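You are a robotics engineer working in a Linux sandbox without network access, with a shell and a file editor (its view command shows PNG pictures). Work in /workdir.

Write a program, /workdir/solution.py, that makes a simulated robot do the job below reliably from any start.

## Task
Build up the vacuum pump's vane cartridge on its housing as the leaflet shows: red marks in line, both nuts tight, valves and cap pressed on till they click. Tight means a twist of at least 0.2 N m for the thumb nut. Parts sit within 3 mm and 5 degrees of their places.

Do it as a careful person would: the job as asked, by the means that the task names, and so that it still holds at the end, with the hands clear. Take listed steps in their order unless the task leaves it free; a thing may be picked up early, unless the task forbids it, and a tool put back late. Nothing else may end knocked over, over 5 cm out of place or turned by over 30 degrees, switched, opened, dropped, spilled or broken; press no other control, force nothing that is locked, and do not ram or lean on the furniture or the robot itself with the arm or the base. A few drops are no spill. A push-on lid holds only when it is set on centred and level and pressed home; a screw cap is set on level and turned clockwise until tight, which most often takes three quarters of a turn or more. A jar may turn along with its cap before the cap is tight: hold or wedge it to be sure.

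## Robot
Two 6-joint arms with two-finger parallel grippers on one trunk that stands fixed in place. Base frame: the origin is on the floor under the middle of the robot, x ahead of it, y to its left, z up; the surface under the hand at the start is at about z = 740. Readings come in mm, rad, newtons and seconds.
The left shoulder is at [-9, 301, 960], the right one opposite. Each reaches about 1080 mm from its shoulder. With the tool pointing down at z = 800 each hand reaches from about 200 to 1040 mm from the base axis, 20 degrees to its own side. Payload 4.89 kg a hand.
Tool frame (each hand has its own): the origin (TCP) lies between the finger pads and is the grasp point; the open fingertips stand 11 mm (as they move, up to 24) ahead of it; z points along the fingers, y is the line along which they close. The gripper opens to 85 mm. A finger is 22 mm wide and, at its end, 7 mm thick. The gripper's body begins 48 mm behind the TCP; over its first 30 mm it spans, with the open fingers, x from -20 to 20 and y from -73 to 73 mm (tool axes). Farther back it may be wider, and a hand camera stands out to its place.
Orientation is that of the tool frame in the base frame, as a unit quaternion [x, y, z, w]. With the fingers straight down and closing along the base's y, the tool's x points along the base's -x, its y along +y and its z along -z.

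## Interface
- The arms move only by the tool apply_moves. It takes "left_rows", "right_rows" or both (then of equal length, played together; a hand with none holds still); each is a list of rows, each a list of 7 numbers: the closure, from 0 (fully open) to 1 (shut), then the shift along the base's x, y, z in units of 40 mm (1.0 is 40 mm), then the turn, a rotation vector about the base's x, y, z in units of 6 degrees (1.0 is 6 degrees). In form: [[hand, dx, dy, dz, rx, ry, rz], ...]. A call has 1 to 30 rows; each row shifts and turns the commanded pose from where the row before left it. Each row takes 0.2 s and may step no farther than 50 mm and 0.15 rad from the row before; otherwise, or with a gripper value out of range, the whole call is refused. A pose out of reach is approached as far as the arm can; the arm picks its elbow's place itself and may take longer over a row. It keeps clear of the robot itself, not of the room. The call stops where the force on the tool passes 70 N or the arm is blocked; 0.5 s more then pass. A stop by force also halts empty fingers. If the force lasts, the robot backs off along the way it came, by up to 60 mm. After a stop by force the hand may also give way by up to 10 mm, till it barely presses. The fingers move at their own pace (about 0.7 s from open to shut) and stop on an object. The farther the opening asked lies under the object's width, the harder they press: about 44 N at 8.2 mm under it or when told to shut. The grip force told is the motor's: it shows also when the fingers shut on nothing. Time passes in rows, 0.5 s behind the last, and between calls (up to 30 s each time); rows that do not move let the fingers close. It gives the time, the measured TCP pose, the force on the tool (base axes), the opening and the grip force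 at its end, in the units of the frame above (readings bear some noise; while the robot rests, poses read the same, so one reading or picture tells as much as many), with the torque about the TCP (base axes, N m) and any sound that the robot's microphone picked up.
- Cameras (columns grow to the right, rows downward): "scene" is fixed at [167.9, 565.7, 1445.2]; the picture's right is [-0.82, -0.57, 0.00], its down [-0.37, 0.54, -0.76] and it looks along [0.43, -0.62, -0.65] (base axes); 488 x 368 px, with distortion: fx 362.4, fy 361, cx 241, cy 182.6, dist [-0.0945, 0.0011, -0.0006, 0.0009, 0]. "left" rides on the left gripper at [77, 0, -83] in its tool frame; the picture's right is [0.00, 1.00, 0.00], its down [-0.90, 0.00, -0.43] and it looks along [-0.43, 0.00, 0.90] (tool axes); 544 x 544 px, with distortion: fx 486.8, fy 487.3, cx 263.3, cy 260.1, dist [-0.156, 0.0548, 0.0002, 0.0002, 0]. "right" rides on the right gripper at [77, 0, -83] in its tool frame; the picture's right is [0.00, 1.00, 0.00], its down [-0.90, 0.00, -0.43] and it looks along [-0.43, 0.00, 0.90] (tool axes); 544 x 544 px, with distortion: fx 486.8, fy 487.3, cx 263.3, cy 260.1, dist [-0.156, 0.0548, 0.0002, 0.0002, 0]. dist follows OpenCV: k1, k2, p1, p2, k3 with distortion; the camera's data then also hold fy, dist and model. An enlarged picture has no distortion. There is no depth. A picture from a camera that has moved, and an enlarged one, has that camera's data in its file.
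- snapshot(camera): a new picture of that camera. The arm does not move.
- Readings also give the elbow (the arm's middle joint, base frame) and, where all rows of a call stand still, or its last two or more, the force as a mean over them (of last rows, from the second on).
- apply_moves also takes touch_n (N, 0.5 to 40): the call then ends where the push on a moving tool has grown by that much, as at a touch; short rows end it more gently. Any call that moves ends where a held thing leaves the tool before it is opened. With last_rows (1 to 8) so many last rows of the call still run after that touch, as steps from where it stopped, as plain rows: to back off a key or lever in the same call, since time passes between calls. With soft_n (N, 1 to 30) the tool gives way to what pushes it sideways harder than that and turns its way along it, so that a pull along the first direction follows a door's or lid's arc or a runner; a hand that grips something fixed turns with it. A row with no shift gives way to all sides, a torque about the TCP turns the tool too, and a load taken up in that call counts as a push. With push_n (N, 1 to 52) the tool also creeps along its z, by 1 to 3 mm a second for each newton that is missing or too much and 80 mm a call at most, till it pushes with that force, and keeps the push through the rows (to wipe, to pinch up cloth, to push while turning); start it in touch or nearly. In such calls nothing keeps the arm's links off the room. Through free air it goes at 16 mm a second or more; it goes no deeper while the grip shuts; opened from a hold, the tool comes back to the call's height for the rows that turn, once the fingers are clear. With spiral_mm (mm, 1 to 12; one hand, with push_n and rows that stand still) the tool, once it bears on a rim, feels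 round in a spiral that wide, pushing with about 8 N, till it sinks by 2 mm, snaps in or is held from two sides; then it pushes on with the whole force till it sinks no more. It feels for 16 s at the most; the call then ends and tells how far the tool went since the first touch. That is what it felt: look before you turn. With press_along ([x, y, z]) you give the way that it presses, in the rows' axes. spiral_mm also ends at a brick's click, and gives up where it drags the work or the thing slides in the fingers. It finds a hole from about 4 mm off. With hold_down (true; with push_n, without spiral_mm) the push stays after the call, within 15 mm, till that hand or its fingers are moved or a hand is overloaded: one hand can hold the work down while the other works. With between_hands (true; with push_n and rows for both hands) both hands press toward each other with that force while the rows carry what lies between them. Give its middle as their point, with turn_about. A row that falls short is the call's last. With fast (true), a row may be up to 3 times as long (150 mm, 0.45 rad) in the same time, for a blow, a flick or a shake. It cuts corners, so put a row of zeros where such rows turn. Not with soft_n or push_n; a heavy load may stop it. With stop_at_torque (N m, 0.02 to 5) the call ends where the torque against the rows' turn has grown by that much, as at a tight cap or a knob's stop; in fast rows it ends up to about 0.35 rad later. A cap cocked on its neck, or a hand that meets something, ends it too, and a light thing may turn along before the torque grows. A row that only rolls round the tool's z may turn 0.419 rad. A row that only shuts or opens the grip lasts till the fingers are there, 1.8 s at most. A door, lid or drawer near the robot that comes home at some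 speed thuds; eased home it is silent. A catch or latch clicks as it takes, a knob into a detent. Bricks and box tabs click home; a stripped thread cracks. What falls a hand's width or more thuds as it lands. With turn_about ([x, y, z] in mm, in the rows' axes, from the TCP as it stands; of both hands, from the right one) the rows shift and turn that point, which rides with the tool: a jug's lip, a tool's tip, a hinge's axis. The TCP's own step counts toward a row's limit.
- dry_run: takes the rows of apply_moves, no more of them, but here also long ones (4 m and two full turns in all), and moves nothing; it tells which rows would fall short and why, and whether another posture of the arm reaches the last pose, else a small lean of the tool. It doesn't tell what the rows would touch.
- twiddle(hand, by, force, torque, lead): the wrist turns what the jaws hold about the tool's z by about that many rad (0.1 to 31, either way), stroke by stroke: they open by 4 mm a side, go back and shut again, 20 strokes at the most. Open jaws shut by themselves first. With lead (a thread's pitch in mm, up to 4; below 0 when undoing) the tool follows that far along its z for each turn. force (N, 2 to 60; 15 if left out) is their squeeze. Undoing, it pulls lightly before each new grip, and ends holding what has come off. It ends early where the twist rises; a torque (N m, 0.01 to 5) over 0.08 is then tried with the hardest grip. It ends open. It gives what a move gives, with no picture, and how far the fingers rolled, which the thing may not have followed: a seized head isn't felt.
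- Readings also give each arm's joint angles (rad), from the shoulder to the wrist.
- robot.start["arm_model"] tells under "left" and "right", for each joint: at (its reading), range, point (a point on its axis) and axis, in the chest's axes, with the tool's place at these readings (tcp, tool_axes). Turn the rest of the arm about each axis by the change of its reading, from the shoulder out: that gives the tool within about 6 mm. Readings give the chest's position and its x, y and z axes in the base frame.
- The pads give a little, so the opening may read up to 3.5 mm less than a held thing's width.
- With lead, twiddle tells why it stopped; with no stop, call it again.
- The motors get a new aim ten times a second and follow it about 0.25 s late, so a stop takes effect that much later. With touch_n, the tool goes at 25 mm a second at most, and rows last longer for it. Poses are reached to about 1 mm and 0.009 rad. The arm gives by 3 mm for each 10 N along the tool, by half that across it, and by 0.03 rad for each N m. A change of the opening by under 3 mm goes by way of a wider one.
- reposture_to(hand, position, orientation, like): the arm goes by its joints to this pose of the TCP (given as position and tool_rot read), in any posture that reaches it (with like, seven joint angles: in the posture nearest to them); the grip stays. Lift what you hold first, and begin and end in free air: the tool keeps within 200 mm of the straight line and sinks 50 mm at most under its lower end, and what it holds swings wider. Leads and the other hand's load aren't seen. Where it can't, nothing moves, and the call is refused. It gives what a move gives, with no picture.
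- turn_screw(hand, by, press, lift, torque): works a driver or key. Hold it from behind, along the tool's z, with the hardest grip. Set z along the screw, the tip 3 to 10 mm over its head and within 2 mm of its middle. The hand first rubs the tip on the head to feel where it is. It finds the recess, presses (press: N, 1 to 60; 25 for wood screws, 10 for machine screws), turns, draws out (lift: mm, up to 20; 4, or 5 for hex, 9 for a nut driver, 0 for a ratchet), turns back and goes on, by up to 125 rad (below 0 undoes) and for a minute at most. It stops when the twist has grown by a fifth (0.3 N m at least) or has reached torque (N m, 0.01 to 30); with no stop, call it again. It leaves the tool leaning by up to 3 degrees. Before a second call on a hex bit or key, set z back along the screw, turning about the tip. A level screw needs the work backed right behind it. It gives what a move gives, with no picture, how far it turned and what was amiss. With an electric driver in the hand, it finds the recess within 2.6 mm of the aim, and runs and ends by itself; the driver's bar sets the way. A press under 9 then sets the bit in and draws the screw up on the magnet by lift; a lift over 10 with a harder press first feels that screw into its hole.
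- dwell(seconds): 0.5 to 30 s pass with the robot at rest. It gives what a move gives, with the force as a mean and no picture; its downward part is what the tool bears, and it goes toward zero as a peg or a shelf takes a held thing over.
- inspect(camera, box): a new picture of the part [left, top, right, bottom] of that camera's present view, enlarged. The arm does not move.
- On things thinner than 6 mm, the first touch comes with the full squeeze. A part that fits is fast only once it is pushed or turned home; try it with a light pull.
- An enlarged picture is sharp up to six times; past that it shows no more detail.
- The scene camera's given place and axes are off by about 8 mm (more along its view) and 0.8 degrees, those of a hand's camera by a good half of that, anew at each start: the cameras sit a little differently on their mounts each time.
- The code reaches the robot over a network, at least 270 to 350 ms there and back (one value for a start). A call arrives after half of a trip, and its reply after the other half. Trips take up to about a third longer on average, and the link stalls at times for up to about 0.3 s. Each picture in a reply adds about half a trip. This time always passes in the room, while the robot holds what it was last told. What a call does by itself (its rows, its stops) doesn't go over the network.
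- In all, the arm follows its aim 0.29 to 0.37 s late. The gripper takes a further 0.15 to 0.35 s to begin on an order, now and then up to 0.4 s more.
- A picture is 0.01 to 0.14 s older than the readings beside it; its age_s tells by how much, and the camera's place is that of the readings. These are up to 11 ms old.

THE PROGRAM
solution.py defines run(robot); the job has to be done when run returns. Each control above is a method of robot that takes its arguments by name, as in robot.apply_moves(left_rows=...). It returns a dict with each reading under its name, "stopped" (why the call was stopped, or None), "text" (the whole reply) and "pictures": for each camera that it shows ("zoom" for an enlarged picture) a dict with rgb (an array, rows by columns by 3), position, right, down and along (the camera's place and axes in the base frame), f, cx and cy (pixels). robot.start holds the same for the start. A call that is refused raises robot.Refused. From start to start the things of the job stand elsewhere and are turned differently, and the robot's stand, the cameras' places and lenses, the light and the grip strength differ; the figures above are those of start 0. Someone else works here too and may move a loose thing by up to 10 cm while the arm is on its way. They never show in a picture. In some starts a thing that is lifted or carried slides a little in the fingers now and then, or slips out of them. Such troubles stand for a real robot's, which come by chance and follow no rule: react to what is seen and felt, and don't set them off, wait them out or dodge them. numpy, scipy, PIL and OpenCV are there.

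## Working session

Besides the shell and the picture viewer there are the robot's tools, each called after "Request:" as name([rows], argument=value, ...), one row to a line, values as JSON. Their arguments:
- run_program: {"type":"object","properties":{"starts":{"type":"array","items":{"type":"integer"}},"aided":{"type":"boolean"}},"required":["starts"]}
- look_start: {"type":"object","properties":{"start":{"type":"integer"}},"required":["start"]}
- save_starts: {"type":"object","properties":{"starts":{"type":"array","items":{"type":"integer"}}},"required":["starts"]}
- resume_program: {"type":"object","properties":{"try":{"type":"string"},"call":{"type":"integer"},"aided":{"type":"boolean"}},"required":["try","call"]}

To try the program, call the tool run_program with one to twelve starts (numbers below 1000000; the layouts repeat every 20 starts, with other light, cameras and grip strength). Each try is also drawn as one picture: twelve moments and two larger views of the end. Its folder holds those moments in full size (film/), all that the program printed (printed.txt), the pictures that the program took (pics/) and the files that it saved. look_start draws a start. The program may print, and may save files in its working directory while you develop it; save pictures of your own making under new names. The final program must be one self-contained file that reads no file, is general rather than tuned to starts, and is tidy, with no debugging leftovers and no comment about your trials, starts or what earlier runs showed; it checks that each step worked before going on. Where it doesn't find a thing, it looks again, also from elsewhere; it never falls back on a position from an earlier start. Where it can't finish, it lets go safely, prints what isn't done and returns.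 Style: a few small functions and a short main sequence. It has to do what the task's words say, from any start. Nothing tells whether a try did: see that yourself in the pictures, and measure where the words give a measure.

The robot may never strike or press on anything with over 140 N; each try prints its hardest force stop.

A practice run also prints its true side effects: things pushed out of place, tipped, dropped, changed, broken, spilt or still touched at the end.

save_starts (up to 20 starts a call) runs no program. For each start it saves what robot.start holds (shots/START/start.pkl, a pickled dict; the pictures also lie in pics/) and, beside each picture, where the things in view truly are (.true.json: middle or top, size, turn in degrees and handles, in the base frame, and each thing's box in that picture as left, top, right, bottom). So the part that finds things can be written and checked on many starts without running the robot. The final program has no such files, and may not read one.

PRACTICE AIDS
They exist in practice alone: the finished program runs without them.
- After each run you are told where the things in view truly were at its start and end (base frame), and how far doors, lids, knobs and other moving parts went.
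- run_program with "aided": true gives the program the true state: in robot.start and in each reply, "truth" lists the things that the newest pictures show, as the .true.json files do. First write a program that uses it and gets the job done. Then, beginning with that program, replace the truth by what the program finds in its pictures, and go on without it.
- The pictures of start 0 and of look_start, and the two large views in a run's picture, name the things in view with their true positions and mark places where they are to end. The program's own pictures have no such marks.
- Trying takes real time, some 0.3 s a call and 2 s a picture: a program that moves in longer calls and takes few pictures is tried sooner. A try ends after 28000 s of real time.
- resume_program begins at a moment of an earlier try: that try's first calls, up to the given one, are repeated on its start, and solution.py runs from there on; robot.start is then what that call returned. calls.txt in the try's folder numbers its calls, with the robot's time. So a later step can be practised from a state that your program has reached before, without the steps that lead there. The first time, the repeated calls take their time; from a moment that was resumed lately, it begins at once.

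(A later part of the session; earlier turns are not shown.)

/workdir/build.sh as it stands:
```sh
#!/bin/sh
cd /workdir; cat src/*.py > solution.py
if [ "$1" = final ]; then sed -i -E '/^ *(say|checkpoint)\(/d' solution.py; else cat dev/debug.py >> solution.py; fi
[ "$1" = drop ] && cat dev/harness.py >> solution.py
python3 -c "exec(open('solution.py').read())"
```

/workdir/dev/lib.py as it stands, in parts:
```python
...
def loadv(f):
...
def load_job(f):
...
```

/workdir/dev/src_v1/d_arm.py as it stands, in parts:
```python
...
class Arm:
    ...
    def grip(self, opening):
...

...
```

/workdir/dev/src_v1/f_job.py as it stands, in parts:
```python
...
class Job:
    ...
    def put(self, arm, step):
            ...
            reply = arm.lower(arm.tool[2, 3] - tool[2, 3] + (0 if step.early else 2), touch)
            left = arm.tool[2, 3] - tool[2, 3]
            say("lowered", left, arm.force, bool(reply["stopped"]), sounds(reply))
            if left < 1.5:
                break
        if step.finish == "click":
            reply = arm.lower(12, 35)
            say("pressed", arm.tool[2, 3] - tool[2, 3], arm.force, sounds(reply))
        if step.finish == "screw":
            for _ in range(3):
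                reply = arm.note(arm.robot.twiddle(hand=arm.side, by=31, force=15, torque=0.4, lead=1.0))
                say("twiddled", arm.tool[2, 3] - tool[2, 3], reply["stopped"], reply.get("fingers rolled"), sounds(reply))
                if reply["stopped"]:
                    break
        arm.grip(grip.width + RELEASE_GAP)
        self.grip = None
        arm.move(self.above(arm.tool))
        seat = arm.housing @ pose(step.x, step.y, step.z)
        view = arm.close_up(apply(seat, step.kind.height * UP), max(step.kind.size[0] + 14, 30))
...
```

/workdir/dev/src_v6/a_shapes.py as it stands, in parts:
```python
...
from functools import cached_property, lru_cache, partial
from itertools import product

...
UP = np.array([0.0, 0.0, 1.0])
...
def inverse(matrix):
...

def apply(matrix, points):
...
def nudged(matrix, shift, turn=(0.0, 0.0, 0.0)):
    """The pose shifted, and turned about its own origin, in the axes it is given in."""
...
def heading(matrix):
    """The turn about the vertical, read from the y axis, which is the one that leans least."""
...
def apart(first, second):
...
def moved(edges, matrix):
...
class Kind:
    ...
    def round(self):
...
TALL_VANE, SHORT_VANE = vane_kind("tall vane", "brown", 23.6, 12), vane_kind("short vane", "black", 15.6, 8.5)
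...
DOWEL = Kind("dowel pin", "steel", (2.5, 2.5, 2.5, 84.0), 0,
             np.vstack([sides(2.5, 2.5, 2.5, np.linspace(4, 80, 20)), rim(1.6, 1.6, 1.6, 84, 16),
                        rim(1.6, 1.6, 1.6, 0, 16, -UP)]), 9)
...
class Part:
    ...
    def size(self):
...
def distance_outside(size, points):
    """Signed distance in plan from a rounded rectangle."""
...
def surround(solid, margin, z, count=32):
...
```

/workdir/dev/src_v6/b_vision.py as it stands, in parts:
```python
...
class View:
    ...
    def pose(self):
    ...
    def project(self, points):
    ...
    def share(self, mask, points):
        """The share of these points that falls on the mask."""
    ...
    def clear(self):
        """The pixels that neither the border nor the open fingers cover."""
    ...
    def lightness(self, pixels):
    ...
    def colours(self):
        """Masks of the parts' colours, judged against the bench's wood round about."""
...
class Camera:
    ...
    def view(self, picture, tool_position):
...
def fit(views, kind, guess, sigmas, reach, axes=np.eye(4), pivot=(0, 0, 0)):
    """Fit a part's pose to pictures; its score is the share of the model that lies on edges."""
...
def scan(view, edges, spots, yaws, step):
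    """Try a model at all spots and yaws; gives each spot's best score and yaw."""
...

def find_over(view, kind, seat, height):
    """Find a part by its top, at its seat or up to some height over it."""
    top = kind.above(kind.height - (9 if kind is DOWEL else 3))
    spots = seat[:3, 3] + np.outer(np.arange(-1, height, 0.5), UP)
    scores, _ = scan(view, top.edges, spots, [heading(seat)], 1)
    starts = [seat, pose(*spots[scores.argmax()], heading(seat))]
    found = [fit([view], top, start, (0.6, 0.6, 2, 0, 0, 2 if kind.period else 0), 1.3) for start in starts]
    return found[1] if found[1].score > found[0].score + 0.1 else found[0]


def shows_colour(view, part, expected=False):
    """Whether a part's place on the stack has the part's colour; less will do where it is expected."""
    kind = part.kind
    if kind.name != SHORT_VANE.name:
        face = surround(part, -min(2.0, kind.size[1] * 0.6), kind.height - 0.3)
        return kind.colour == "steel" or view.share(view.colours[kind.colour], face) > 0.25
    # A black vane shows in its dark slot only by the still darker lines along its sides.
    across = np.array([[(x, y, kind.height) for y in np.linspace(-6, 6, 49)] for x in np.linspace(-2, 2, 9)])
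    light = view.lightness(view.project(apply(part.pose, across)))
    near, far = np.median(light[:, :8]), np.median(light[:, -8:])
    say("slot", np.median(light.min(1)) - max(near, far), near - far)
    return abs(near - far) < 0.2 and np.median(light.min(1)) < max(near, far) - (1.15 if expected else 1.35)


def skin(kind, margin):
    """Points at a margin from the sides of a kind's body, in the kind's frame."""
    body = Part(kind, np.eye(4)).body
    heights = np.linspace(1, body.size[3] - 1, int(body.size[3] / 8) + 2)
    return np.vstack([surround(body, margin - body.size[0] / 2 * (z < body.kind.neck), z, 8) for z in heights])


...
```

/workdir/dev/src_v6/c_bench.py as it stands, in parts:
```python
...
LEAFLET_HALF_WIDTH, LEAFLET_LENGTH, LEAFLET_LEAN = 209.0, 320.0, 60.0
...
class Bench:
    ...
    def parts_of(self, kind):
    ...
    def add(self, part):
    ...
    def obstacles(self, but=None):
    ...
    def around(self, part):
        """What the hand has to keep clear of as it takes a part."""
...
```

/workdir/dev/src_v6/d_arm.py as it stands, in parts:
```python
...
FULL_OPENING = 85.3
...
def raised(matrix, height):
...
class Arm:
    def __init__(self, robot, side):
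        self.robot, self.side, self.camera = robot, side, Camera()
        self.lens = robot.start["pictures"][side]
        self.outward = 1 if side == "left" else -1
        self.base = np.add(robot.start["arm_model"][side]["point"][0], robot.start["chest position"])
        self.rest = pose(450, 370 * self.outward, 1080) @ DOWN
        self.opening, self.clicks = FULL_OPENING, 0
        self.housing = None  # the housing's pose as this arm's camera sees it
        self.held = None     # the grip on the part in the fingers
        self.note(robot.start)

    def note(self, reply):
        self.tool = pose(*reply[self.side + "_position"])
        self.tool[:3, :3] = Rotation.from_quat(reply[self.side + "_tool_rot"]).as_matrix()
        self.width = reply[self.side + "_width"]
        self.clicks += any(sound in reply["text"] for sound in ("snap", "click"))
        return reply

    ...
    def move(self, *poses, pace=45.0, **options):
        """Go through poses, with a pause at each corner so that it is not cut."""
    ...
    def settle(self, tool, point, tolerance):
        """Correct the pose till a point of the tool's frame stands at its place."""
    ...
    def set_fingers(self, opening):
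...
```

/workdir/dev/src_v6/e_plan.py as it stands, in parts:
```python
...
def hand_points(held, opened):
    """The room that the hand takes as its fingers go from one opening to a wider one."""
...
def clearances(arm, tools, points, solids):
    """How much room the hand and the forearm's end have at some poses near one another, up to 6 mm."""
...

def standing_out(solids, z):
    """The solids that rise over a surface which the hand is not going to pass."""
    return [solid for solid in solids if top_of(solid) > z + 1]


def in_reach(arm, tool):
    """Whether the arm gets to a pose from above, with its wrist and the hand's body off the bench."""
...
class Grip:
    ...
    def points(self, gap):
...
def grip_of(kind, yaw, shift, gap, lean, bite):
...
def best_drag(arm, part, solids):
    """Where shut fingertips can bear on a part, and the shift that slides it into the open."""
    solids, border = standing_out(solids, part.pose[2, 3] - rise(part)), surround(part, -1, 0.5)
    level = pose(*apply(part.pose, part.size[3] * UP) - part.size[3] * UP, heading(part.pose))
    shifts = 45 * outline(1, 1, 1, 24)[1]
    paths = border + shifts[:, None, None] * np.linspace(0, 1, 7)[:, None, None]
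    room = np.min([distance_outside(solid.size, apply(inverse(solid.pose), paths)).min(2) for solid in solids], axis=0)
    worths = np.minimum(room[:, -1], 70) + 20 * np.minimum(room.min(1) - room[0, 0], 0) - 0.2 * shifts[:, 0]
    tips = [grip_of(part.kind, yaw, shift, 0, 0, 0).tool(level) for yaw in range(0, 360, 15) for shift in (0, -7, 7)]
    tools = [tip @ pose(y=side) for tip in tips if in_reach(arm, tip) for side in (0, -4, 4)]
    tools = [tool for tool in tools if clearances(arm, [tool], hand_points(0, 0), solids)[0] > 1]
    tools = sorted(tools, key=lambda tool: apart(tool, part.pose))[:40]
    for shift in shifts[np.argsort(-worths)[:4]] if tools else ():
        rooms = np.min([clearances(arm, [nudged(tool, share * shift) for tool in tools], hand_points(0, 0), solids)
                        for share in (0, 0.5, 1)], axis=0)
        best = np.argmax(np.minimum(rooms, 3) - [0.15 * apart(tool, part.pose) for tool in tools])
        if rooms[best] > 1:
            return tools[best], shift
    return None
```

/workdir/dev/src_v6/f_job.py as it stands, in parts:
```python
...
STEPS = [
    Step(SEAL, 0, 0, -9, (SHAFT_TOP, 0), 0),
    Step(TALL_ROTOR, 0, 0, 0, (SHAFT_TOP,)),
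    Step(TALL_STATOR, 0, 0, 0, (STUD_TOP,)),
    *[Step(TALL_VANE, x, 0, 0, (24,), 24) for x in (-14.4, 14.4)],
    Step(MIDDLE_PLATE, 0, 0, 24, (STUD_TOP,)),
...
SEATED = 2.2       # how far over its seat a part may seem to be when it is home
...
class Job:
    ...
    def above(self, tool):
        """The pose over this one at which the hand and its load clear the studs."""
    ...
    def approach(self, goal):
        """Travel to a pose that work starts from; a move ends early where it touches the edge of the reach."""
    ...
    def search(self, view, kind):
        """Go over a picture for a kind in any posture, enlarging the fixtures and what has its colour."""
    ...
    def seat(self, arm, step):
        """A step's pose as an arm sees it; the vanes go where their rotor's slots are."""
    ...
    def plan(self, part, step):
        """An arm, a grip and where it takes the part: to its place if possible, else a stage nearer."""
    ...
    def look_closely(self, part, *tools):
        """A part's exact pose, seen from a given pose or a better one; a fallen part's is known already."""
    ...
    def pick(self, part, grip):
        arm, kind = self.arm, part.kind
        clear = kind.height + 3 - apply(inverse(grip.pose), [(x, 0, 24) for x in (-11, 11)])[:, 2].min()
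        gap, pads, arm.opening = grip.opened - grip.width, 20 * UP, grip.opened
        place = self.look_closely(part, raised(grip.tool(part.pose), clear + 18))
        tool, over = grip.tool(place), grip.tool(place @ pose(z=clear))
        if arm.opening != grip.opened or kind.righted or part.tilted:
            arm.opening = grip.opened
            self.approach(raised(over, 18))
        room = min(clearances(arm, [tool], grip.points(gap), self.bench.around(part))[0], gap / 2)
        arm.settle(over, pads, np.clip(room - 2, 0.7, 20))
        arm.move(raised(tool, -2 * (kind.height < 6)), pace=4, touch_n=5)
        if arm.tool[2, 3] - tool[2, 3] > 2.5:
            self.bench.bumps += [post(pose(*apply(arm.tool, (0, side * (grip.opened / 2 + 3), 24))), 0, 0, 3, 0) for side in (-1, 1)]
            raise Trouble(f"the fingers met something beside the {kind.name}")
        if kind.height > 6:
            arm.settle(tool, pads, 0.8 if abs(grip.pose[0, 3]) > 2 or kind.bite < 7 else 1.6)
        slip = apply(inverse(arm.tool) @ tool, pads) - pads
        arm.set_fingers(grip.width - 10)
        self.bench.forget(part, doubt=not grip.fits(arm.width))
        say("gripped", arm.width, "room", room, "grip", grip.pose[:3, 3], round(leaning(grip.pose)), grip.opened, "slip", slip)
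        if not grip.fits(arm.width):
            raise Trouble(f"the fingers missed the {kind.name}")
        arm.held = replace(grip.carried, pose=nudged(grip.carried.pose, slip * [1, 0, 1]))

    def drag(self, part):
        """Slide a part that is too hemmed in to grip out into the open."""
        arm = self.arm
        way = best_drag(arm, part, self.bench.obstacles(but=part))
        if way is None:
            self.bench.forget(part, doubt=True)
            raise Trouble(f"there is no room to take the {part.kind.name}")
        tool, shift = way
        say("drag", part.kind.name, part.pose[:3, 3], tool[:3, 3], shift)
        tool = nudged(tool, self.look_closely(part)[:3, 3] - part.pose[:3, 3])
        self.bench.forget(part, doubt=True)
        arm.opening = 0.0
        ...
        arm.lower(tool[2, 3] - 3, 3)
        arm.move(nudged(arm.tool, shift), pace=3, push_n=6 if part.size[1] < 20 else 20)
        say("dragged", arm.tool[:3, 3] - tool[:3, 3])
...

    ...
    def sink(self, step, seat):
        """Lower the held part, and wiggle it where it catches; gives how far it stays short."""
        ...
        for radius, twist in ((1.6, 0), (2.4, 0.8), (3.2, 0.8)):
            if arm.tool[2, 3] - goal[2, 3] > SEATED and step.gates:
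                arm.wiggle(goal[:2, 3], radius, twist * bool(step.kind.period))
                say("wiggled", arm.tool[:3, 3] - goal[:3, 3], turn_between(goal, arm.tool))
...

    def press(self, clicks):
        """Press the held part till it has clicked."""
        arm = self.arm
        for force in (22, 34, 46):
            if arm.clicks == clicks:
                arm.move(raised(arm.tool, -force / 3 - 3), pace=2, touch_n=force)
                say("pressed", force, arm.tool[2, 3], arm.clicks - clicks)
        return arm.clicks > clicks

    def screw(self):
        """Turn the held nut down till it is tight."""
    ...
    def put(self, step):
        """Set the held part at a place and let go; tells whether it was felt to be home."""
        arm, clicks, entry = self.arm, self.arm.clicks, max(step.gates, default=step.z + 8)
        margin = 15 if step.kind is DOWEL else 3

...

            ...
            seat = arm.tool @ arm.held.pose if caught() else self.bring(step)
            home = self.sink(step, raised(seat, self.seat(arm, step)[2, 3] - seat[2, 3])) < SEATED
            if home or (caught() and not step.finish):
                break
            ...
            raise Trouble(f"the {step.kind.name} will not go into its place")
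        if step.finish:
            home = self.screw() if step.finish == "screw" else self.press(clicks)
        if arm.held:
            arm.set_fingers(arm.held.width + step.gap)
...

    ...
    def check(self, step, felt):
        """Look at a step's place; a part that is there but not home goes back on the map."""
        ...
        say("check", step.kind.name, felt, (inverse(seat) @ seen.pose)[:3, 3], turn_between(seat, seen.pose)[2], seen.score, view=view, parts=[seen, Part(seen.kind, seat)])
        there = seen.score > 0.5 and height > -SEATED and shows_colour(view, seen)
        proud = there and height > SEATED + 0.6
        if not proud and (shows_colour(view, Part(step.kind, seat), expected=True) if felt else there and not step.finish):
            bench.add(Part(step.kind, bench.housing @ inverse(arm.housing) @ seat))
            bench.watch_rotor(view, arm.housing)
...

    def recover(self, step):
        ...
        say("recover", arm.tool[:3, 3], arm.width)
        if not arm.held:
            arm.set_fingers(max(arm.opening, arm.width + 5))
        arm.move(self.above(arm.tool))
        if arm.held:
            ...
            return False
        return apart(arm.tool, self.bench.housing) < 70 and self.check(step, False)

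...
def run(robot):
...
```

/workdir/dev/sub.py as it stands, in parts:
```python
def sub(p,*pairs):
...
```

```bash
cd /workdir && export OMP_NUM_THREADS=1 OPENBLAS_NUM_THREADS=1; cat > /tmp/e1.py <<'EOF'
exec(open('dev/sub.py').read())
sub('src/d_arm.py',
'''        self.opening, self.clicks = FULL_OPENING, 0
''','''        self.opening = FULL_OPENING
        self.latched = False  # whether the part last taken has been heard to click, and not to come off since
''',
'''        self.housing = None  # the housing's pose as this arm's camera sees it
        self.held = None     # the grip on the part in the fingers
''','''        self.housing = None   # the housing's pose as this arm's camera sees it
        self.held = None      # the grip on the part in the fingers
''',
'''        self.clicks += any(sound in reply["text"] for sound in ("snap", "click"))
''','''        for sound in re.findall("snap|click|pop", str(reply.get("heard"))):
            self.latched = sound != "pop"
''')
sub('src/f_job.py',
'''            if arm.tool[2, 3] - goal[2, 3] > SEATED and step.gates:
''','''            if arm.tool[2, 3] - goal[2, 3] > SEATED and step.gates and not self.clicked(step):
''',
'''    def press(self, clicks):
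        """Press the held part till it has clicked."""
        arm = self.arm
        for force in (22, 34, 46):
            if arm.clicks == clicks:
                arm.move(raised(arm.tool, -force / 3 - 3), pace=2, touch_n=force)
                say("pressed", force, arm.tool[2, 3], arm.clicks - clicks)
        return arm.clicks > clicks
''','''    def clicked(self, step):
        return step.finish == "click" and self.arm.latched

    def press(self):
        """Press the held part till it has clicked."""
        arm = self.arm
        for force in (22, 32, 40):
            if not arm.latched:
                arm.move(raised(arm.tool, -force / 3 - 3), pace=2, touch_n=force)
                say("pressed", force, arm.tool[2, 3], arm.latched)
        return arm.latched
''',
'''        arm, clicks, entry = self.arm, self.arm.clicks, max(step.gates, default=step.z + 8)
''','''        arm, entry = self.arm, max(step.gates, default=step.z + 8)
''',
'''            home = self.sink(step, raised(seat, self.seat(arm, step)[2, 3] - seat[2, 3])) < SEATED
''','''            short = self.sink(step, raised(seat, self.seat(arm, step)[2, 3] - seat[2, 3]))
            home = short < step.kind.height and self.press() if step.finish == "click" else short < SEATED
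''',
'''        if step.finish:
            home = self.screw() if step.finish == "screw" else self.press(clicks)
''','''        if step.finish == "screw":
            home = self.screw()
''',
'''        there = seen.score > 0.5 and height > -SEATED and shows_colour(view, seen)
        proud = there and height > SEATED + 0.6
        if not proud and (shows_colour(view, Part(step.kind, seat), expected=True) if felt else there and not step.finish):
''','''        there = seen.score > 0.5 and height > -SEATED and shows(view, seen, seat)
        proud = there and height > (5 if step.kind in (TALL_VANE, SHORT_VANE) else SEATED + 0.6)
        likely = felt or not step.finish and (there or step.kind in (DOWEL, SHORT_VANE))
        if likely and not proud and shows(view, Part(step.kind, seat), seat, expected=felt):
''',
'''        if not arm.held:
            arm.set_fingers(max(arm.opening, arm.width + 5))
''','''        if not arm.held or self.clicked(step):
            arm.set_fingers(max(arm.opening, arm.width + 5))
''',
'''and self.check(step, False)''','''and self.check(step, self.clicked(step))''',
'''        gap, pads, arm.opening = grip.opened - grip.width, 20 * UP, grip.opened
        place = self.look_closely(part, raised(grip.tool(part.pose), clear + 18))
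        tool, over = grip.tool(place), grip.tool(place @ pose(z=clear))
        if arm.opening != grip.opened or kind.righted or part.tilted:
            arm.opening = grip.opened
            self.approach(raised(over, 18))
        room = min(clearances(arm, [tool], grip.points(gap), self.bench.around(part))[0], gap / 2)
        arm.settle(over, pads, np.clip(room - 2, 0.7, 20))
        arm.move(raised(tool, -2 * (kind.height < 6)), pace=4, touch_n=5)
        if arm.tool[2, 3] - tool[2, 3] > 2.5:
''','''        gap, pads, near = grip.opened - grip.width, 20 * UP, self.bench.around(part)
        free = headroom(arm, grip.tool(part.pose @ pose(z=clear)), grip.points(gap), near)
        arm.opening, arm.latched = grip.opened, False
        place = self.look_closely(part, raised(grip.tool(part.pose), clear + free + 18))
        tool, over = grip.tool(place), grip.tool(place @ pose(z=clear))
        if arm.opening != grip.opened or kind.righted or part.tilted:
            arm.opening = grip.opened
            self.approach(raised(over, free + 18))
        room = min(clearances(arm, [tool], grip.points(gap), near)[0], gap / 2)
        arm.settle(raised(over, free), pads, np.clip(room - 2, 0.7, 20))
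        touched = arm.move(*[over] * bool(free), raised(tool, -2 * (kind.height < 6)), pace=4, touch_n=5)["stopped"]
        if touched and arm.tool[2, 3] - tool[2, 3] > 2.5:
''',
'''        say("gripped", arm.width, "room", room,''','''        say("gripped", arm.width, "free", free, "room", room,''')
sub('src/e_plan.py',
'''def standing_out(solids, z):''','''def headroom(arm, tool, points, solids):
    """How far over a pose the hand has room enough to move fast."""
    heights = np.arange(0, 130, 10)
    rooms = clearances(arm, [raised(tool, height) for height in heights], points, solids)
    return heights[np.argmax(rooms >= min(4.5, rooms.max() - 1))]


def standing_out(solids, z):''')
s=open('src/b_vision.py').read()
a=s.index('def find_over('); b=s.index('def skin(')
s=s[:a]+'''def find_over(view, kind, seat, height):
    """Find a part by its top, at its seat or up to some height over it; a pin must show its shaft too."""
    depth = 9 if kind is DOWEL else 3
    spots = seat[:3, 3] + np.outer(np.arange(-1, height, 0.5), UP)
    scores, _ = scan(view, kind.above(kind.height - depth).edges, spots, [heading(seat)], 1)
    seated, proud = (fit([view], kind.above(kind.height - depth - up * (kind is DOWEL)), nudged(seat, up * UP),
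                         (0.6, 0.6, 2, 0, 0, 2 if kind.period else 0), 1.3)
                     for up in (0, spots[scores.argmax(), 2] - seat[2, 3]))
    return proud if proud.score > seated.score + 0.1 else seated


def shows(view, part, seat, expected=False):
    """Whether a part's place on the stack has the look of that part; less will do where it is expected."""
    kind = part.kind
    if kind.name == DOWEL.name:  # it has the cover's colour, but hides the dark of its hole
        hole, cover = (np.median(view.lightness(view.project(surround(Part(kind, seat), margin, 73.8))[None]))
                       for margin in (-1.3, 3))
        say("hole", hole - cover)
        return hole > cover - 0.85
    if kind.name == SHORT_VANE.name:  # it shows in its dark slot only by the still darker lines along its sides
        across = np.array([[(x, y, kind.height) for y in np.linspace(-6, 6, 49)] for x in np.linspace(-2, 2, 9)])
        light = view.lightness(view.project(apply(part.pose, across)))
        near, far = np.median(light[:, :8]), np.median(light[:, -8:])
        say("slot", float(np.median(light.min(1)) - max(near, far)), float(near - far))
        return abs(near - far) < 0.2 and np.median(light.min(1)) < max(near, far) - (1.15 if expected else 1.35)
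    face = surround(part, -min(2.0, kind.size[1] * 0.6), kind.height - 0.3)
    return kind.colour == "steel" or view.share(view.colours[kind.colour], face) > 0.25


'''+s[b:]
open('src/b_vision.py','w').write(s)
EOF
python3 /tmp/e1.py; cat > dev/t_check.py <<'EOF'
exec(open('/workdir/dev/lib.py').read())
import subprocess
L=subprocess.run("grep 'check dowel\|check short vane' runs/01[5-9]_*/printed.txt",shell=True,capture_output=True,text=True).stdout.splitlines()
out=[]
def say(*a,**k): out.append([round(float(x),2) for x in a[1:]])
for l in L:
    d=l.split('/printed')[0]; n=int(re.search(r'\[v(\d+)\]',l)[1])
    lab,v,P=loadv(f'{d}/v{n:03d}.pkl'); seat=P[1].pose; kind=DOWEL if 'dowel' in l else SHORT_VANE
    felt='True' in l; out.clear()
    seen=find_over(v,kind,seat,75.8 if kind is DOWEL else 18); h=seen.pose[2,3]-seat[2,3]
    r=shows(v,Part(kind,seat),seat)
    if not felt or not r or h>2.5: print(d[5:],n,kind.name,felt,'h %.1f s %.2f'%(h,seen.score),r,out,l.split('T:')[1][:120] if 'T:' in l else '')
EOF
python3 dev/t_check.py 2>&1 | grep -v Syntax
```

```text
  L=subprocess.run("grep 'check dowel\|check short vane' runs/01[5-9]_*/printed.txt",shell=True,capture_output=True,text=True).stdout.splitlines()
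016_start100 29 short vane False h 0.5 s 0.34 False [[-1.5, 1.03]] [([629.0, -102.0, 748.0], 0), ([716.0, -45.0, 832.0], 46)]
016_start100 57 short vane False h 0.4 s 0.35 False [[-1.31, 0.84]] [([629.0, -102.0, 748.0], 0), ([716.0, -45.0, 832.0], 42)]
016_start107 32 short vane False h 0.3 s 0.36 False [[-1.14, 0.38]] [([715.0, -174.0, 833.0], 45), ([716.0, -146.0, 822.0], 0)]
016_start107 53 short vane False h 0.1 s 0.39 False [[-1.24, 0.59]] [([716.0, -173.0, 833.0], 38), ([716.0, -146.0, 822.0], 0)]
016_start107 95 short vane False h -0.3 s 0.39 False [[-1.37, 0.81]] [([716.0, -174.0, 833.0], 44), ([716.0, -146.0, 822.0], 0)]
016_start115 34 short vane False h 0.2 s 0.36 False [[-1.2, 0.76]] [([816.0, -45.0, 833.0], 53), ([902.0, -366.0, 748.0], 0)]
016_start118 29 short vane False h -0.0 s 0.37 False [[-1.39, 0.69]] [([716.0, -95.0, 833.0], 52), ([682.0, -119.0, 760.0], 0)]
016_start118 41 short vane False h 0.1 s 0.44 False [[-1.33, 0.74]] [([716.0, -95.0, 833.0], 52), ([682.0, -119.0, 760.0], 0)]
016_start118 48 short vane False h 0.1 s 0.45 False [[-1.33, 0.77]] [([716.0, -95.0, 833.0], 52), ([682.0, -119.0, 760.0], 0)]
016_start118 60 short vane False h 2.7 s 0.65 True [[-2.1, -0.02]] [([716.0, -94.0, 822.0], 0), ([682.0, -119.0, 760.0], 0)]
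016_start118 67 short vane False h 0.7 s 0.73 False [[-0.99, -0.03]] [([716.0, -94.0, 822.0], 0), ([682.0, -119.0, 760.0], 0)]
016_start118 81 short vane False h 0.5 s 0.77 False [[-0.99, -0.03]] [([716.0, -94.0, 822.0], 0), ([682.0, -119.0, 760.0], 0)]
016_start118 195 short vane False h 0.5 s 0.77 False [[-1.0, -0.02]] [([716.0, -94.0, 822.0], 0), ([682.0, -119.0, 760.0], 0)]
016_start118 202 short vane False h 0.9 s 0.76 False [[-0.98, -0.02]] [([716.0, -94.0, 822.0], 0), ([682.0, -119.0, 760.0], 0)]
016_start118 257 short vane False h 0.4 s 0.72 False [[-0.99, -0.02]] [([716.0, -94.0, 822.0], 0), ([682.0, -119.0, 760.0], 0)]
018_start147 31 dowel pin False h -0.2 s 0.42 True [[-0.51]] 
018_start154 20 short vane False h 0.3 s 0.72 False [[-1.11, -0.03]] 
018_start158 18 short vane False h 0.2 s 0.69 False [[-0.9, -0.01]] 
018_start158 19 short vane False h 0.1 s 0.80 False [[-0.87, -0.02]] 
018_start158 34 short vane False h 0.5 s 0.75 False [[-0.99, -0.03]] 
```

```bash
cd /workdir && export OMP_NUM_THREADS=1 OPENBLAS_NUM_THREADS=1; cat > /tmp/e1.py <<'EOF'
exec(open('dev/sub.py').read())
sub('src/f_job.py','arm.move(*[over] * bool(free), raised(tool','arm.move(over, raised(tool')
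sub('src/e_plan.py',
'''    tips = [grip_of(part.kind, yaw, shift, 0, 0, 0).tool(level) for yaw in range(0, 360, 15) for shift in (0, -7, 7)]
    tools = [tip @ pose(y=side) for tip in tips if in_reach(arm, tip) for side in (0, -4, 4)]
    tools = [tool for tool in tools if clearances(arm, [tool], hand_points(0, 0), solids)[0] > 1]
    tools = sorted(tools, key=lambda tool: apart(tool, part.pose))[:40]
''','''    spots = product(*(np.linspace(-1, 1, count) * max(half - 9, 5) for half, count in zip(part.size, (7, 5))))
    tools = (grip_of(part.kind, yaw, 0, 0, 0, 0).tool(level @ pose(*spot))
             for spot in sorted(spots, key=np.linalg.norm) for yaw in range(0, 360, 15))
    tools = list(islice((tool for tool in tools if in_reach(arm, tool)
                         and clearances(arm, [tool], hand_points(0, 0), solids)[0] > 1), 40))
''')
sub('src/a_shapes.py','from itertools import product','from itertools import islice, product')
EOF
python3 /tmp/e1.py; cat > dev/t_moved.py <<'EOF'
exec(open('/workdir/dev/lib.py').read())
import multiprocessing as mp
D={}
for d in sorted(glob.glob('runs/01[6-8]_*')):
    if glob.glob(d+'/state_*.pkl'): D[int(d.split('start')[1])%20]=d
def setup(L,k):
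    j=load_job(sorted(glob.glob(D[L]+'/state_*.pkl'))[0]); b=j.bench; H=b.housing; b.bumps=[]; b.doubts=[]
    for st in STEPS[:k]:
        if b.parts_of(st.kind): b.parts.remove(max(b.parts_of(st.kind),key=lambda p:p.score))
        b.add(Part(st.kind,H@pose(st.x,st.y,st.z)))
    st=STEPS[k]
    return j,b,st,max(b.parts_of(st.kind),key=lambda p:p.score,default=None)
def room(b,p):
    return min(distance_outside(s.size,apply(inverse(s.pose),surround(p,0,min(p.size[3],10)))).min() if s is not b.leaflet else distance_outside((LEAFLET_HALF_WIDTH,400,1),apply(inverse(pose(*apply(s.pose,(0,-LEAFLET_LENGTH/2,200)),heading(s.pose))@pose(0,400)),surround(p,0,0))).min() for s in b.obstacles() if s is not p)
def cases():
    rng=np.random.default_rng(int(sys.argv[1])); out=[]
    for L in sorted(D):
        for k,st in enumerate(STEPS):
            if st.kind in (DOWEL,TALL_VANE): continue
            j,b,st,p=setup(L,k)
            if p is None: continue
            p0=p.pose.copy()
            for _ in range(int(sys.argv[2])):
                r,a=rng.uniform(40,100),rng.uniform(0,6.283)
                p.pose=nudged(p0,[r*np.cos(a),r*np.sin(a),b.z-p0[2,3]],[0,0,rng.uniform(-10,10)])
                c=room(b,p)
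                if c>8: out.append((L,k,p.pose,c))
    return out
def one(case):
    L,k,P,c=case; j,b,st,p=setup(L,k); p.pose=P; t0=time.time(); log=''
    for n in range(4):
        a,g,goal=j.plan(p,st)
        if g: return ('ok' if n==0 and goal is st else 'via' if n==0 else 'drag%d'%n),case,log,time.time()-t0
        w=best_drag(a,p,b.obstacles(p))
        if w is None: return 'FAIL',case,log+f' at {p.pose[:2,3].round()} {a.side}',time.time()-t0
        p.pose=nudged(p.pose,0.85*w[1]); log+=f' {a.side[0]}{w[1][:2].round()}'
    return 'FAIL4',case,log,time.time()-t0
if __name__=='__main__':
    C=cases(); n=len(C); hard=[c for c in C if c[3]<45 or c[2][0,3]>880]; print(n,len(hard),flush=True)
    R=[]
    with mp.Pool(2) as P:
        for r in P.imap_unordered(one,hard):
            R.append(r)
            if r[0] not in ('ok','via'): print(r[0],'L',r[1][0],STEPS[r[1][1]].kind.name,r[1][2][:2,3].round(),round(heading(r[1][2])),'room %.0f'%r[1][3],r[2],'t%.0f'%r[3],flush=True)
    from collections import Counter
    print(n,Counter(r[0] for r in R)); pickle.dump(R,open('/tmp/moved.pkl','wb'))
EOF
timeout 570 python3 dev/t_moved.py 0 1 2>&1 | tail -50
```

```text
245 94
245 Counter({'ok': 87, 'via': 7})
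```

```bash
cd /workdir && export OMP_NUM_THREADS=1 OPENBLAS_NUM_THREADS=1; cat > /tmp/t1.py <<'EOF'
import sys; sys.argv=['x','0','1']
src=open('/workdir/dev/t_moved.py').read().split("if __name__")[0]; exec(src)
print(one((17,5,pose(962.2,198.4,739.5,2.6),0)))
print(one((17,5,pose(985,198.4,739.5,2.6),0)))
j,b,st,p=setup(17,5); print([w.pose[:2,3] for w in b.walls])
for L in sorted(D):
    j,b,st,p=setup(L,0); print(L,[(q.kind.name,*q.pose[:2,3].round().astype(int).tolist()) for q in b.parts if q.pose[0,3]>840 or q.pose[0,3]<400 or q.pose[1,3]<-480 or q.pose[1,3]>280], round(b.walls[0].pose[0,3]-100), round(b.walls[1].pose[1,3]+100))
EOF
python3 /tmp/t1.py 2>&1 | cut -c1-330; sed -i 's/hard=\[c for c in C if c\[3\]<45 or c\[2\]\[0,3\]>880\]/hard=[c for c in C if c[3]<16 or c[2][0,3]>900 or c[2][0,3]<340 or c[2][1,3]<-500]/' dev/t_moved.py; timeout 500 python3 dev/t_moved.py 1 8 2>&1 | tail -50
```

```text
('drag1', (17, 5, array([[  1.  ,  -0.05,   0.  , 962.2 ],
       [  0.05,   1.  ,   0.  , 198.4 ],
       [  0.  ,   0.  ,   1.  , 739.5 ],
       [  0.  ,   0.  ,   0.  ,   1.  ]]), 0), ' l[-28.  35.]', 5.389703273773193)
('FAIL', (17, 5, array([[  1.  ,  -0.05,   0.  , 985.  ],
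       [  0.05,   1.  ,   0.  , 198.4 ],
       [  0.  ,   0.  ,   1.  , 739.5 ],
       [  0.  ,   0.  ,   0.  ,   1.  ]]), 0), ' at [985. 198.] left', 4.5161497592926025)
[array([1144.,    0.]), array([   0., -692.])]
0 [('short stator', 565, 302)] 1044 -592
1 [('exhaust valve', 558, 404)] 1044 -592
2 [('short rotor', 854, 256), ('exhaust valve', 913, -313)] 1044 -596
3 [('exhaust valve', 375, -206)] 1044 -592
4 [('dowel pin', 863, -223), ('dowel pin', 864, -295), ('tall stator', 971, 263), ('thumb nut', 912, -96), ('thumb nut', 898, -180)] 1144 -592
5 [('thumb nut', 915, -351)] 1044 -592
6 [('short stator', 736, 308)] 1044 -592
7 [('short rotor', 841, 100), ('thumb nut', 727, -585)] 1040 -692
8 [('tall rotor', 902, 222)] 1044 -592
9 [('tall rotor', 567, 283), ('short stator', 812, 293), ('thumb nut', 855, -366), ('exhaust valve', 578, 382)] 1044 -592
10 [('short rotor', 696, 300), ('exhaust valve', 894, -298), ('tall stator', 849, 228)] 1044 -592
11 [('short vane', 854, -366)] 1044 -640
12 [('dowel pin', 863, -224), ('dowel pin', 863, -296), ('middle plate', 924, 240), ('thumb nut', 890, -362)] 1144 -592
13 [('short rotor', 675, 295)] 1044 -592
14 [('tall rotor', 846, 367)] 1044 -696
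15 [('dowel pin', 863, -223), ('dowel pin', 864, -295), ('exhaust valve', 884, -60), ('tall stator', 696, 305), ('middle plate', 858, 62), ('spacer collar', 956, -322), ('short vane', 900, -364)] 1144 -592
16 [('dowel pin', 864, -224), ('dowel pin', 864, -296), ('exhaust valve', 860, -397), ('short vane', 898, -129), ('spacer collar', 928, -356)] 1144 -592
17 [('middle plate', 923, 216), ('thumb nut', 375, -294)] 1044 -592
18 [('thumb nut', 860, -404), ('end cover', 384, -22), ('thumb nut', 586, 428)] 1044 -644
19 [('short vane', 860, -337)] 1044 -644
1862 248
drag1 L 16 short vane [902. -79.] 9 room 22  r[-16. -42.] t53
FAIL L 16 short vane [915. -74.] 7 room 8  at [915. -74.] right t54
1862 Counter({'ok': 184, 'via': 62, 'drag1': 1, 'FAIL': 1})
```

```bash
cd /workdir && export OMP_NUM_THREADS=1 OPENBLAS_NUM_THREADS=1; cat > /tmp/e1.py <<'EOF'
exec(open('dev/sub.py').read())
sub('src/f_job.py','push_n=6 if part.size[1] < 20 else 20)','push_n=6 if part.size[1] < 20 else 20, press_along=[0, 0, -1])')
sub('src/e_plan.py',
'''    tools = (grip_of(part.kind, yaw, 0, 0, 0, 0).tool(level @ pose(*spot))
             for spot in sorted(spots, key=np.linalg.norm) for yaw in range(0, 360, 15))
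''','''    tools = (grip_of(part.kind, yaw, 0, 0, lean, 0).tool(level @ pose(*spot, 11 * np.sin(np.radians(abs(lean)))))
             for lean, spot, yaw in product((0, 15, -15), sorted(spots, key=np.linalg.norm), range(0, 360, 15)))
''')
EOF
python3 /tmp/e1.py; cat > /tmp/t1.py <<'EOF'
import sys; sys.argv=['x','0','1']
src=open('/workdir/dev/t_moved.py').read().split("if __name__")[0]; exec(src)
for c in [(17,5,pose(985,198.4,739.5,2.6),0),(17,5,pose(985,260,739.5,2.6),0),(17,5,pose(950,170,739.5,2.6),0),(4,2,pose(1060,263,739.5,2.6),0),(4,2,pose(1030,200,739.5,2.6),0),(16,8,pose(915,-74,739.5,7),0)]:
    r=one(c); print(c[2][:2,3],r[0],r[2],round(r[3]))
EOF
python3 /tmp/t1.py 2>&1 | cut -c1-330
```

```text
[985.  198.4] drag2  l[-36.  27.] l[-36.  27.] 10
[985. 260.] via  0
[950. 170.] drag2  l[-7. 45.] l[-28.  35.] 16
[1060.  263.] via  0
[1030.  200.] drag1  l[-7. 45.] 4
[915. -74.] drag1  r[-27. -36.] 37
```

```bash
cd /workdir && export OMP_NUM_THREADS=1 OPENBLAS_NUM_THREADS=1; cat dev/t_mock.py; sed -i 's/shows_colour/shows/g' dev/t_mock.py; grep -n "shows_colour" src/*.py
```

```text
exec(open('/workdir/dev/lib.py').read())
def say(*a,**k):
    if VERB: print(f'{R.t:.0f}s',*a)
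VERB=len(sys.argv)>2
class Mock(FakeRobot):
    def __init__(s,k):
        super().__init__(k); s.t=0; s.n=0; s.T={}; s.w={'left':85.3,'right':85.3}; s.obj=0
        for h in s.w:
            s.T[h]=pose(*s.start[h+'_position']); s.T[h][:3,:3]=Rotation.from_quat(s.start[h+'_tool_rot']).as_matrix()
    def rep(s,text='',stopped=None):
        r={'text':text,'stopped':stopped,'t':s.t}; s.n+=1
        for h in s.w: r[h+'_position']=s.T[h][:3,3].copy(); r[h+'_tool_rot']=Rotation.from_matrix(s.T[h][:3,:3]).as_quat(); r[h+'_width']=s.w[h]
        return r
    def apply_moves(s,left_rows=None,right_rows=None,**o):
        h='left' if left_rows else 'right'; rows=left_rows or right_rows
        assert 0<len(rows)<=30
        for r in rows:
            assert np.linalg.norm(r[1:4])*40<=50.01 and np.radians(np.linalg.norm(r[4:])*6)<=.15 and 0<=r[0]<=1,r
            s.T[h]=nudged(s.T[h],np.array(r[1:4])*40,np.array(r[4:])*6)
            w=85.3*(1-r[0]); s.w[h]=max(w,s.obj-1) 
            if w>s.obj>0 and s.closed: s.obj=0
            s.closed=w<s.obj
            s.t+=max(.2,np.linalg.norm(r[1:4])*40/25*('touch_n' in o))
        s.t+=.95
        return s.rep('snap' if o.get('touch_n',0)>20 else '')
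    def pic(s,h):
        c=s.T[h]@MOUNT; s.t+=.6
        return dict(rgb=np.zeros((544,544,3),np.uint8),f=486.,cx=272.,cy=272.,position=c[:3,3],right=c[:3,0],down=c[:3,1],along=c[:3,2])
    def snapshot(s,camera): return {'pictures':{camera:s.pic(camera)}}
    def inspect(s,camera,box): assert box[0]>=0 and box[2]<=544; return {'pictures':{'zoom':s.pic(camera)}}
    def twiddle(s,hand,**k): s.t+=50; s.obj=0; s.w[hand]=33; return s.rep('','the twist at the wrist rose to the torque asked for')
k=sys.argv[1]; d=glob.glob(f'runs/00[78]_start{k}')[0]
V,T,H=calibrated_log(d); R=Mock(k); R.closed=False
j=Job(R); j.bench=b=Bench(H,V)
for a in j.arms: a.housing=H
for v in V: b.observe(v,j.wanted())
for v in calibrated_log(d,True): b.search_top(v,b.flange,[SHORT_VANE])
shows_colour=lambda *a:True; identify=lambda v,f,g:Part(f[0],g,.8)
Bench.observe=Bench.search_top=Bench.watch_rotor=lambda *a:None
refind=lambda v,k,g,*a:Part(k,g,.8); fit=lambda v,k,g,*a:Part(k,g,.8); find_over=lambda v,k,g,*a:Part(k,g,.8)
Job.examine=lambda s,p,r:(print("examine",p.kind.name,round(p.score,2)),p)[1]
_pick=Job.pick
def pick(s,part,grip): R.obj=grip.width; R.closed=False; _pick(s,part,grip)
Job.pick=pick
t0=time.time()
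for st in STEPS:
    t=R.t;n=R.n;c=time.time(); j.complete(j.todo[0]); j.todo.pop(0); print(st.kind.name,j.arm.side,f'{R.t-t:.0f}s',R.n-n,f'cpu {time.time()-c:.1f}')
j.withdraw(); print(R.t,R.n)
```

```bash
cd /workdir && export OMP_NUM_THREADS=1 OPENBLAS_NUM_THREADS=1; sed -i "s/shows=lambda \*a:True/shows=lambda *a,**k:True/; s/return s.rep('snap' if o.get('touch_n',0)>20 else '')/assert o.get('touch_n',1)<=40; return s.rep()|({'heard':'snap'} if o.get('touch_n',0)>20 else {})/" dev/t_mock.py; python3 dev/t_mock.py 9 2>&1 | tail -25; ./build.sh; python3 -c "import ast;ast.parse(open('solution.py').read())"
```

```text
examine shaft seal 0.66
shaft seal right 33s 15 cpu 0.3
tall rotor left 33s 12 cpu 0.4
tall stator right 41s 14 cpu 0.2
tall vane right 28s 11 cpu 1.1
tall vane right 28s 11 cpu 1.0
middle plate right 29s 11 cpu 0.2
short rotor left 30s 12 cpu 0.4
short stator left 30s 11 cpu 0.2
short vane right 56s 22 cpu 10.8
short vane right 30s 11 cpu 0.3
end cover right 28s 11 cpu 0.1
dowel pin right 28s 11 cpu 0.3
dowel pin right 28s 11 cpu 0.3
spacer collar right 25s 11 cpu 0.3
examine spacer collar 0.56
spacer collar right 22s 10 cpu 0.2
thumb nut right 74s 11 cpu 0.3
thumb nut right 73s 11 cpu 0.3
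bearing cap right 28s 12 cpu 0.5
exhaust valve right 24s 12 cpu 6.3
exhaust valve right 27s 12 cpu 13.4
698.7500000000035 243
```

Request:
run_program(starts=[160,161,162,163,164,167,169,172,173,174,177,178])

```text
start 160: the program ran to its end; ended at 1651 s after 647 calls; force stops 0; side effects: none; picture: runs/019_start160/film.png
truly, at the start (base frame, mm): shaft seal middle [790.0, -171.0, 744.0], turned 15.0 degrees; tall rotor middle [780.0, -56.0, 752.0], turned -8.0 degrees; tall stator middle [534.0, 112.0, 752.0], turned -99.0 degrees; tall vane middle [728.0, -206.0, 764.0], turned -90.0 degrees; tall vane middle [728.0, -242.0, 764.0], turned -90.0 degrees; short rotor middle [660.0, 210.0, 748.0], turned -47.0 degrees; short stator middle [565.0, 302.0, 748.0], turned -32.0 degrees; short vane middle [629.0, -102.0, 748.0], turned -17.0 degrees; short vane middle [653.0, -1.0, 748.0], turned 47.0 degrees; middle plate middle [658.0, 77.0, 745.0], turned 112.0 degrees; end cover middle [544.0, -347.0, 749.0], turned 80.0 degrees; dowel pin middle [764.0, -224.0, 794.0], turned -90.0 degrees; spacer collar middle [575.0, -249.0, 745.0], turned -172.0 degrees; dowel pin middle [764.0, -296.0, 794.0], turned -90.0 degrees; spacer collar middle [508.0, -437.0, 745.0], turned 32.0 degrees; thumb nut middle [501.0, -75.0, 747.0], turned -77.0 degrees
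truly, at the end (base frame, mm): tall stator middle [716.0, -60.0, 792.0], turned -90.0 degrees; short stator middle [716.0, -60.0, 822.0], turned -90.0 degrees; short vane middle [716.0, -74.0, 822.0], turned -90.0 degrees; short vane middle [717.0, -44.0, 822.0], turned -92.0 degrees; middle plate middle [716.0, -60.0, 809.0], turned -90.0 degrees; end cover middle [716.0, -60.0, 839.0], turned -90.0 degrees; dowel pin middle [696.0, -34.0, 810.0], turned -70.0 degrees; spacer collar middle [715.0, -97.0, 847.0], turned -150.0 degrees; spacer collar middle [716.0, -23.0, 847.0], turned 52.0 degrees; thumb nut middle [457.0, 0.0, 747.0], turned 148.0 degrees; exhaust valve middle [620.0, -433.0, 746.0], turned -43.0 degrees; thumb nut middle [716.0, -23.0, 865.0], turned 122.0 degrees; exhaust valve middle [512.0, -146.0, 746.0], turned 54.0 degrees; bearing cap middle [626.0, -208.0, 746.0], turned 47.0 degrees; spreader disc middle [576.0, 400.0, 745.0], turned -90.0 degrees; brass strainer middle [576.0, 495.0, 745.0], turned -90.0 degrees
1551s colour [0.83, 0.83, 0.83] 0.12 
c616 1551s examined thumb nut [715.91 -22.51 865.58] 8 15 [716.15 -22.69 874.05] 0 0.00 [e616] T:[]
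the thumb nut is no longer there
c616 1551s recover [716.4 -43.4 982.6] 85.30 
c620 1566s check thumb nut False [-0.51 -0.04  6.59] 0.00 0.77 [v55]
c626 1580s postures [(-2, 0.31, 0), (-15, 0.26, 0), (-6, 0.36, 9)] 
c626 1580s colour [0.83, 0.83, 0.83] 0.08 
c626 1580s examined thumb nut [715.89 -22.56 865.44] 8 15 [716.26 -22.76 874.05] 0 0.00 [e626] T:[]
the thumb nut is no longer there
c626 1580s recover [715.5 -44.2 982.7] 85.30 
c630 1595s check thumb nut False [-0.33  0.04  6.7 ] 0.00 0.76 [v56]
c636 1609s postures [(1, 0.33, 0), (0, 0.33, 0), (0, 0.37, 8)] 
c636 1609s colour [0.83, 0.83, 0.83] 0.17 
c636 1609s examined thumb nut [715.97 -22.74 865.55] 8 15 [716.2  -22.98 874.05] 0 0.00 [e636] T:[]
the thumb nut is no longer there
c636 1609s recover [716.2 -45.3 981.3] 85.30 
c640 1624s check thumb nut False [-0.4   0.03  6.46] 0.00 0.75 [v57]
c646 1638s postures [(-1, 0.32, 0), (-16, 0.26, 0), (-6, 0.36, 7)] 
c646 1638s colour [0.83, 0.83, 0.83] 0.12 
c646 1638s examined thumb nut [715.96 -22.67 865.31] 8 15 [716.2  -22.86 874.05] 0 0.00 [e646] T:[]
the thumb nut is no longer there
Stopped, as the thumb nut could not be set in its place. Not done: thumb nut, thumb nut, bearing cap, exhaust valve, exhaust valve.
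c647 1650s cpu 239.87 
............................................................................................................................................................................................................................................................................................................................................................................................................................................................................................................................................................................................................................................................................................................................................................................................................................................................................................................................................................................................................................................................................................................................................

start 161: the program ran to its end; ended at 3452 s after 1079 calls; force stops 0; side effects: none; picture: runs/019_start161/film.png
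truly, at the start (base frame, mm): shaft seal middle [511.0, 52.0, 744.0], turned -141.0 degrees; tall rotor middle [698.0, 192.0, 752.0], turned -34.0 degrees; tall stator middle [625.0, 95.0, 752.0], turned 154.0 degrees; tall vane middle [728.0, -206.0, 764.0], turned -90.0 degrees; tall vane middle [728.0, -242.0, 764.0], turned -90.0 degrees; short rotor middle [716.0, 271.0, 748.0], turned -143.0 degrees; short stator middle [600.0, 207.0, 748.0], turned 88.0 degrees; short vane middle [649.0, -221.0, 748.0], turned 38.0 degrees; short vane middle [711.0, -120.0, 760.0], turned 88.0 degrees; middle plate middle [746.0, 75.0, 745.0], turned 77.0 degrees; end cover middle [597.0, -80.0, 749.0], turned -57.0 degrees; dowel pin middle [764.0, -224.0, 794.0], turned -90.0 degrees; spacer collar middle [495.0, 148.0, 745.0], turned 174.0 degrees; dowel pin middle [764.0, -296.0, 794.0], turned -90.0 degrees; spacer collar middle [802.0, -130.0, 745.0], turned -57.0 degrees; thumb nut middle [585.0, -355.0, 747.0], turned -56.0 degrees
truly, at the end (base frame, mm): tall stator middle [716.0, -60.0, 792.0], turned -90.0 degrees; short stator middle [716.0, -60.0, 822.0], turned -90.0 degrees; middle plate middle [716.0, -60.0, 809.0], turned -90.0 degrees; end cover middle [716.0, -59.0, 839.0], turned -90.0 degrees; dowel pin middle [696.0, -34.0, 810.0], turned -76.0 degrees; spacer collar middle [716.0, -23.0, 847.0], turned 176.0 degrees; dowel pin middle [695.0, -86.0, 810.0], turned -25.0 degrees; spacer collar middle [716.0, -97.0, 847.0], turned -58.0 degrees; thumb nut middle [716.0, -23.0, 859.0], turned -45.0 degrees; exhaust valve middle [736.0, -76.0, 848.0], turned 109.0 degrees; thumb nut middle [716.0, -97.0, 859.0], turned 164.0 degrees; exhaust valve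 middle [735.0, -42.0, 848.0], turned 3.0 degrees; bearing cap middle [716.0, -59.0, 848.0], turned -63.0 degrees; spreader disc middle [576.0, 400.0, 745.0], turned -90.0 degrees; paper cartridge middle [676.0, 400.0, 766.0], turned -90.0 degrees; filter lid middle [676.0, 495.0, 754.0], turned 90.0 degrees
 ! apply_moves  [('heard', 'snap')] 
c1039 3347s pressed 22 869.70 True 
c1043 3356s check bearing cap True [-0.27  0.31  0.29] 0.00 0.95 [v160]
c1043 3356s rotor [-0.12  0.26] 2.18 
c1043 3356s == step 18 exhaust valve 
c1045 3365s plan (7, 7, 7, 12) [ 690.26 -159.85  739.57] -0.00 right plain direct 
c1047 3380s look exhaust valve 12 right [ 690.26 -159.85  739.57] [ 0.2  -0.19  0.  ] 0.98 [v161]
c1052 3388s gripped 13.90 free 0 room 6.00 grip [ 7.  -0.  30.2] 0 27.00 slip [ 0.28  0.02 -1.36] 
c1055 3396s off by [ 0.12 -0.44  0.4 ] [ 0.23  0.   -0.21] 
c1056 3398s lowered 1.20 
c1057 3400s   ! apply_moves  [('heard', 'snap')] 
c1057 3400s pressed 22 870.50 True 
c1061 3406s check exhaust valve True [-0.07  0.34  0.36] 0.00 0.93 [v162]
c1061 3406s rotor [-0.12  0.26] 2.18 
c1061 3406s == step 19 exhaust valve 
c1063 3414s plan (7, 7, 7, 12) [637.37   6.57 739.57] -0.00 right plain direct 
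c1065 3423s look exhaust valve 12 right [637.37   6.57 739.57] [0.48 0.13 0.  ] 0.93 [v163]
c1069 3430s gripped 13.60 free 0 room 5.18 grip [ 7.  -0.  30.2] 0 27.00 slip [-0.37 -0.11  0.23] 
c1072 3436s off by [ 0.14 -0.25 -0.36] [0.21 0.35 0.07] 
c1073 3438s lowered 1.70 
c1074 3441s   ! apply_moves  [('heard', 'snap')] 
c1074 3441s pressed 22 872.30 True 
c1078 3447s check exhaust valve True [-0.38  0.33  0.2 ] 0.00 0.92 [v164]
c1078 3447s rotor [-0.12  0.26] 2.18 
c1079 3452s cpu 726.23 
............................................................................................................................................................................................................................................................................................................................................................................................................................................................................................................................................................................................................................................................................................................................................................................................................................................................................................................................................................................................................................................................................................................................................

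start 162: the program ran to its end; ended at 1589 s after 561 calls; force stops 0; side effects: none; picture: runs/019_start162/film.png
truly, at the start (base frame, mm): shaft seal middle [635.0, -330.0, 744.0], turned -177.0 degrees; tall rotor middle [634.0, -138.0, 752.0], turned 124.0 degrees; tall stator middle [454.0, 95.0, 752.0], turned -83.0 degrees; tall vane middle [728.0, -206.0, 764.0], turned -90.0 degrees; tall vane middle [728.0, -242.0, 764.0], turned -90.0 degrees; short rotor middle [855.0, 257.0, 748.0], turned -50.0 degrees; short stator middle [740.0, 84.0, 748.0], turned -91.0 degrees; short vane middle [653.0, 64.0, 748.0], turned 81.0 degrees; short vane middle [605.0, -23.0, 748.0], turned -131.0 degrees; middle plate middle [629.0, 232.0, 745.0], turned 0.0 degrees; end cover middle [469.0, -216.0, 749.0], turned -52.0 degrees; dowel pin middle [764.0, -224.0, 794.0], turned -90.0 degrees; spacer collar middle [639.0, 77.0, 745.0], turned -7.0 degrees; dowel pin middle [764.0, -296.0, 794.0], turned -90.0 degrees; spacer collar middle [575.0, -174.0, 745.0], turned 142.0 degrees; thumb nut middle [426.0, -22.0, 747.0], turned 149.0 degrees
truly, at the end (base frame, mm): tall stator middle [716.0, -60.0, 792.0], turned -90.0 degrees; short rotor middle [716.0, -59.0, 822.0], turned -90.0 degrees; short stator middle [716.0, -60.0, 822.0], turned -90.0 degrees; middle plate middle [716.0, -59.0, 809.0], turned -90.0 degrees; end cover middle [716.0, -60.0, 839.0], turned -90.0 degrees; spacer collar middle [716.0, -96.0, 847.0], turned -25.0 degrees; dowel pin middle [696.0, -85.0, 810.0], turned -80.0 degrees; thumb nut middle [716.0, -96.0, 865.0], turned 136.0 degrees; exhaust valve middle [914.0, -311.0, 746.0], turned -161.0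 degrees; exhaust valve middle [587.0, -244.0, 746.0], turned 157.0 degrees; bearing cap middle [508.0, -323.0, 746.0], turned -135.0 degrees; spreader disc middle [576.0, 400.0, 745.0], turned -90.0 degrees; paper cartridge middle [676.0, 400.0, 766.0], turned -90.0 degrees; filter lid middle [676.0, 495.0, 754.0], turned 90.0 degrees
89s colour [0.58, 0.75, 0.96] 0.29 
c530 1489s examined thumb nut [716.02 -96.24 865.52] 8 15 [715.73 -92.84 858.68] 0 0.00 [e530] T:[]
the thumb nut is no longer there
c530 1489s recover [ 716.  -117.7  982.9] 85.20 
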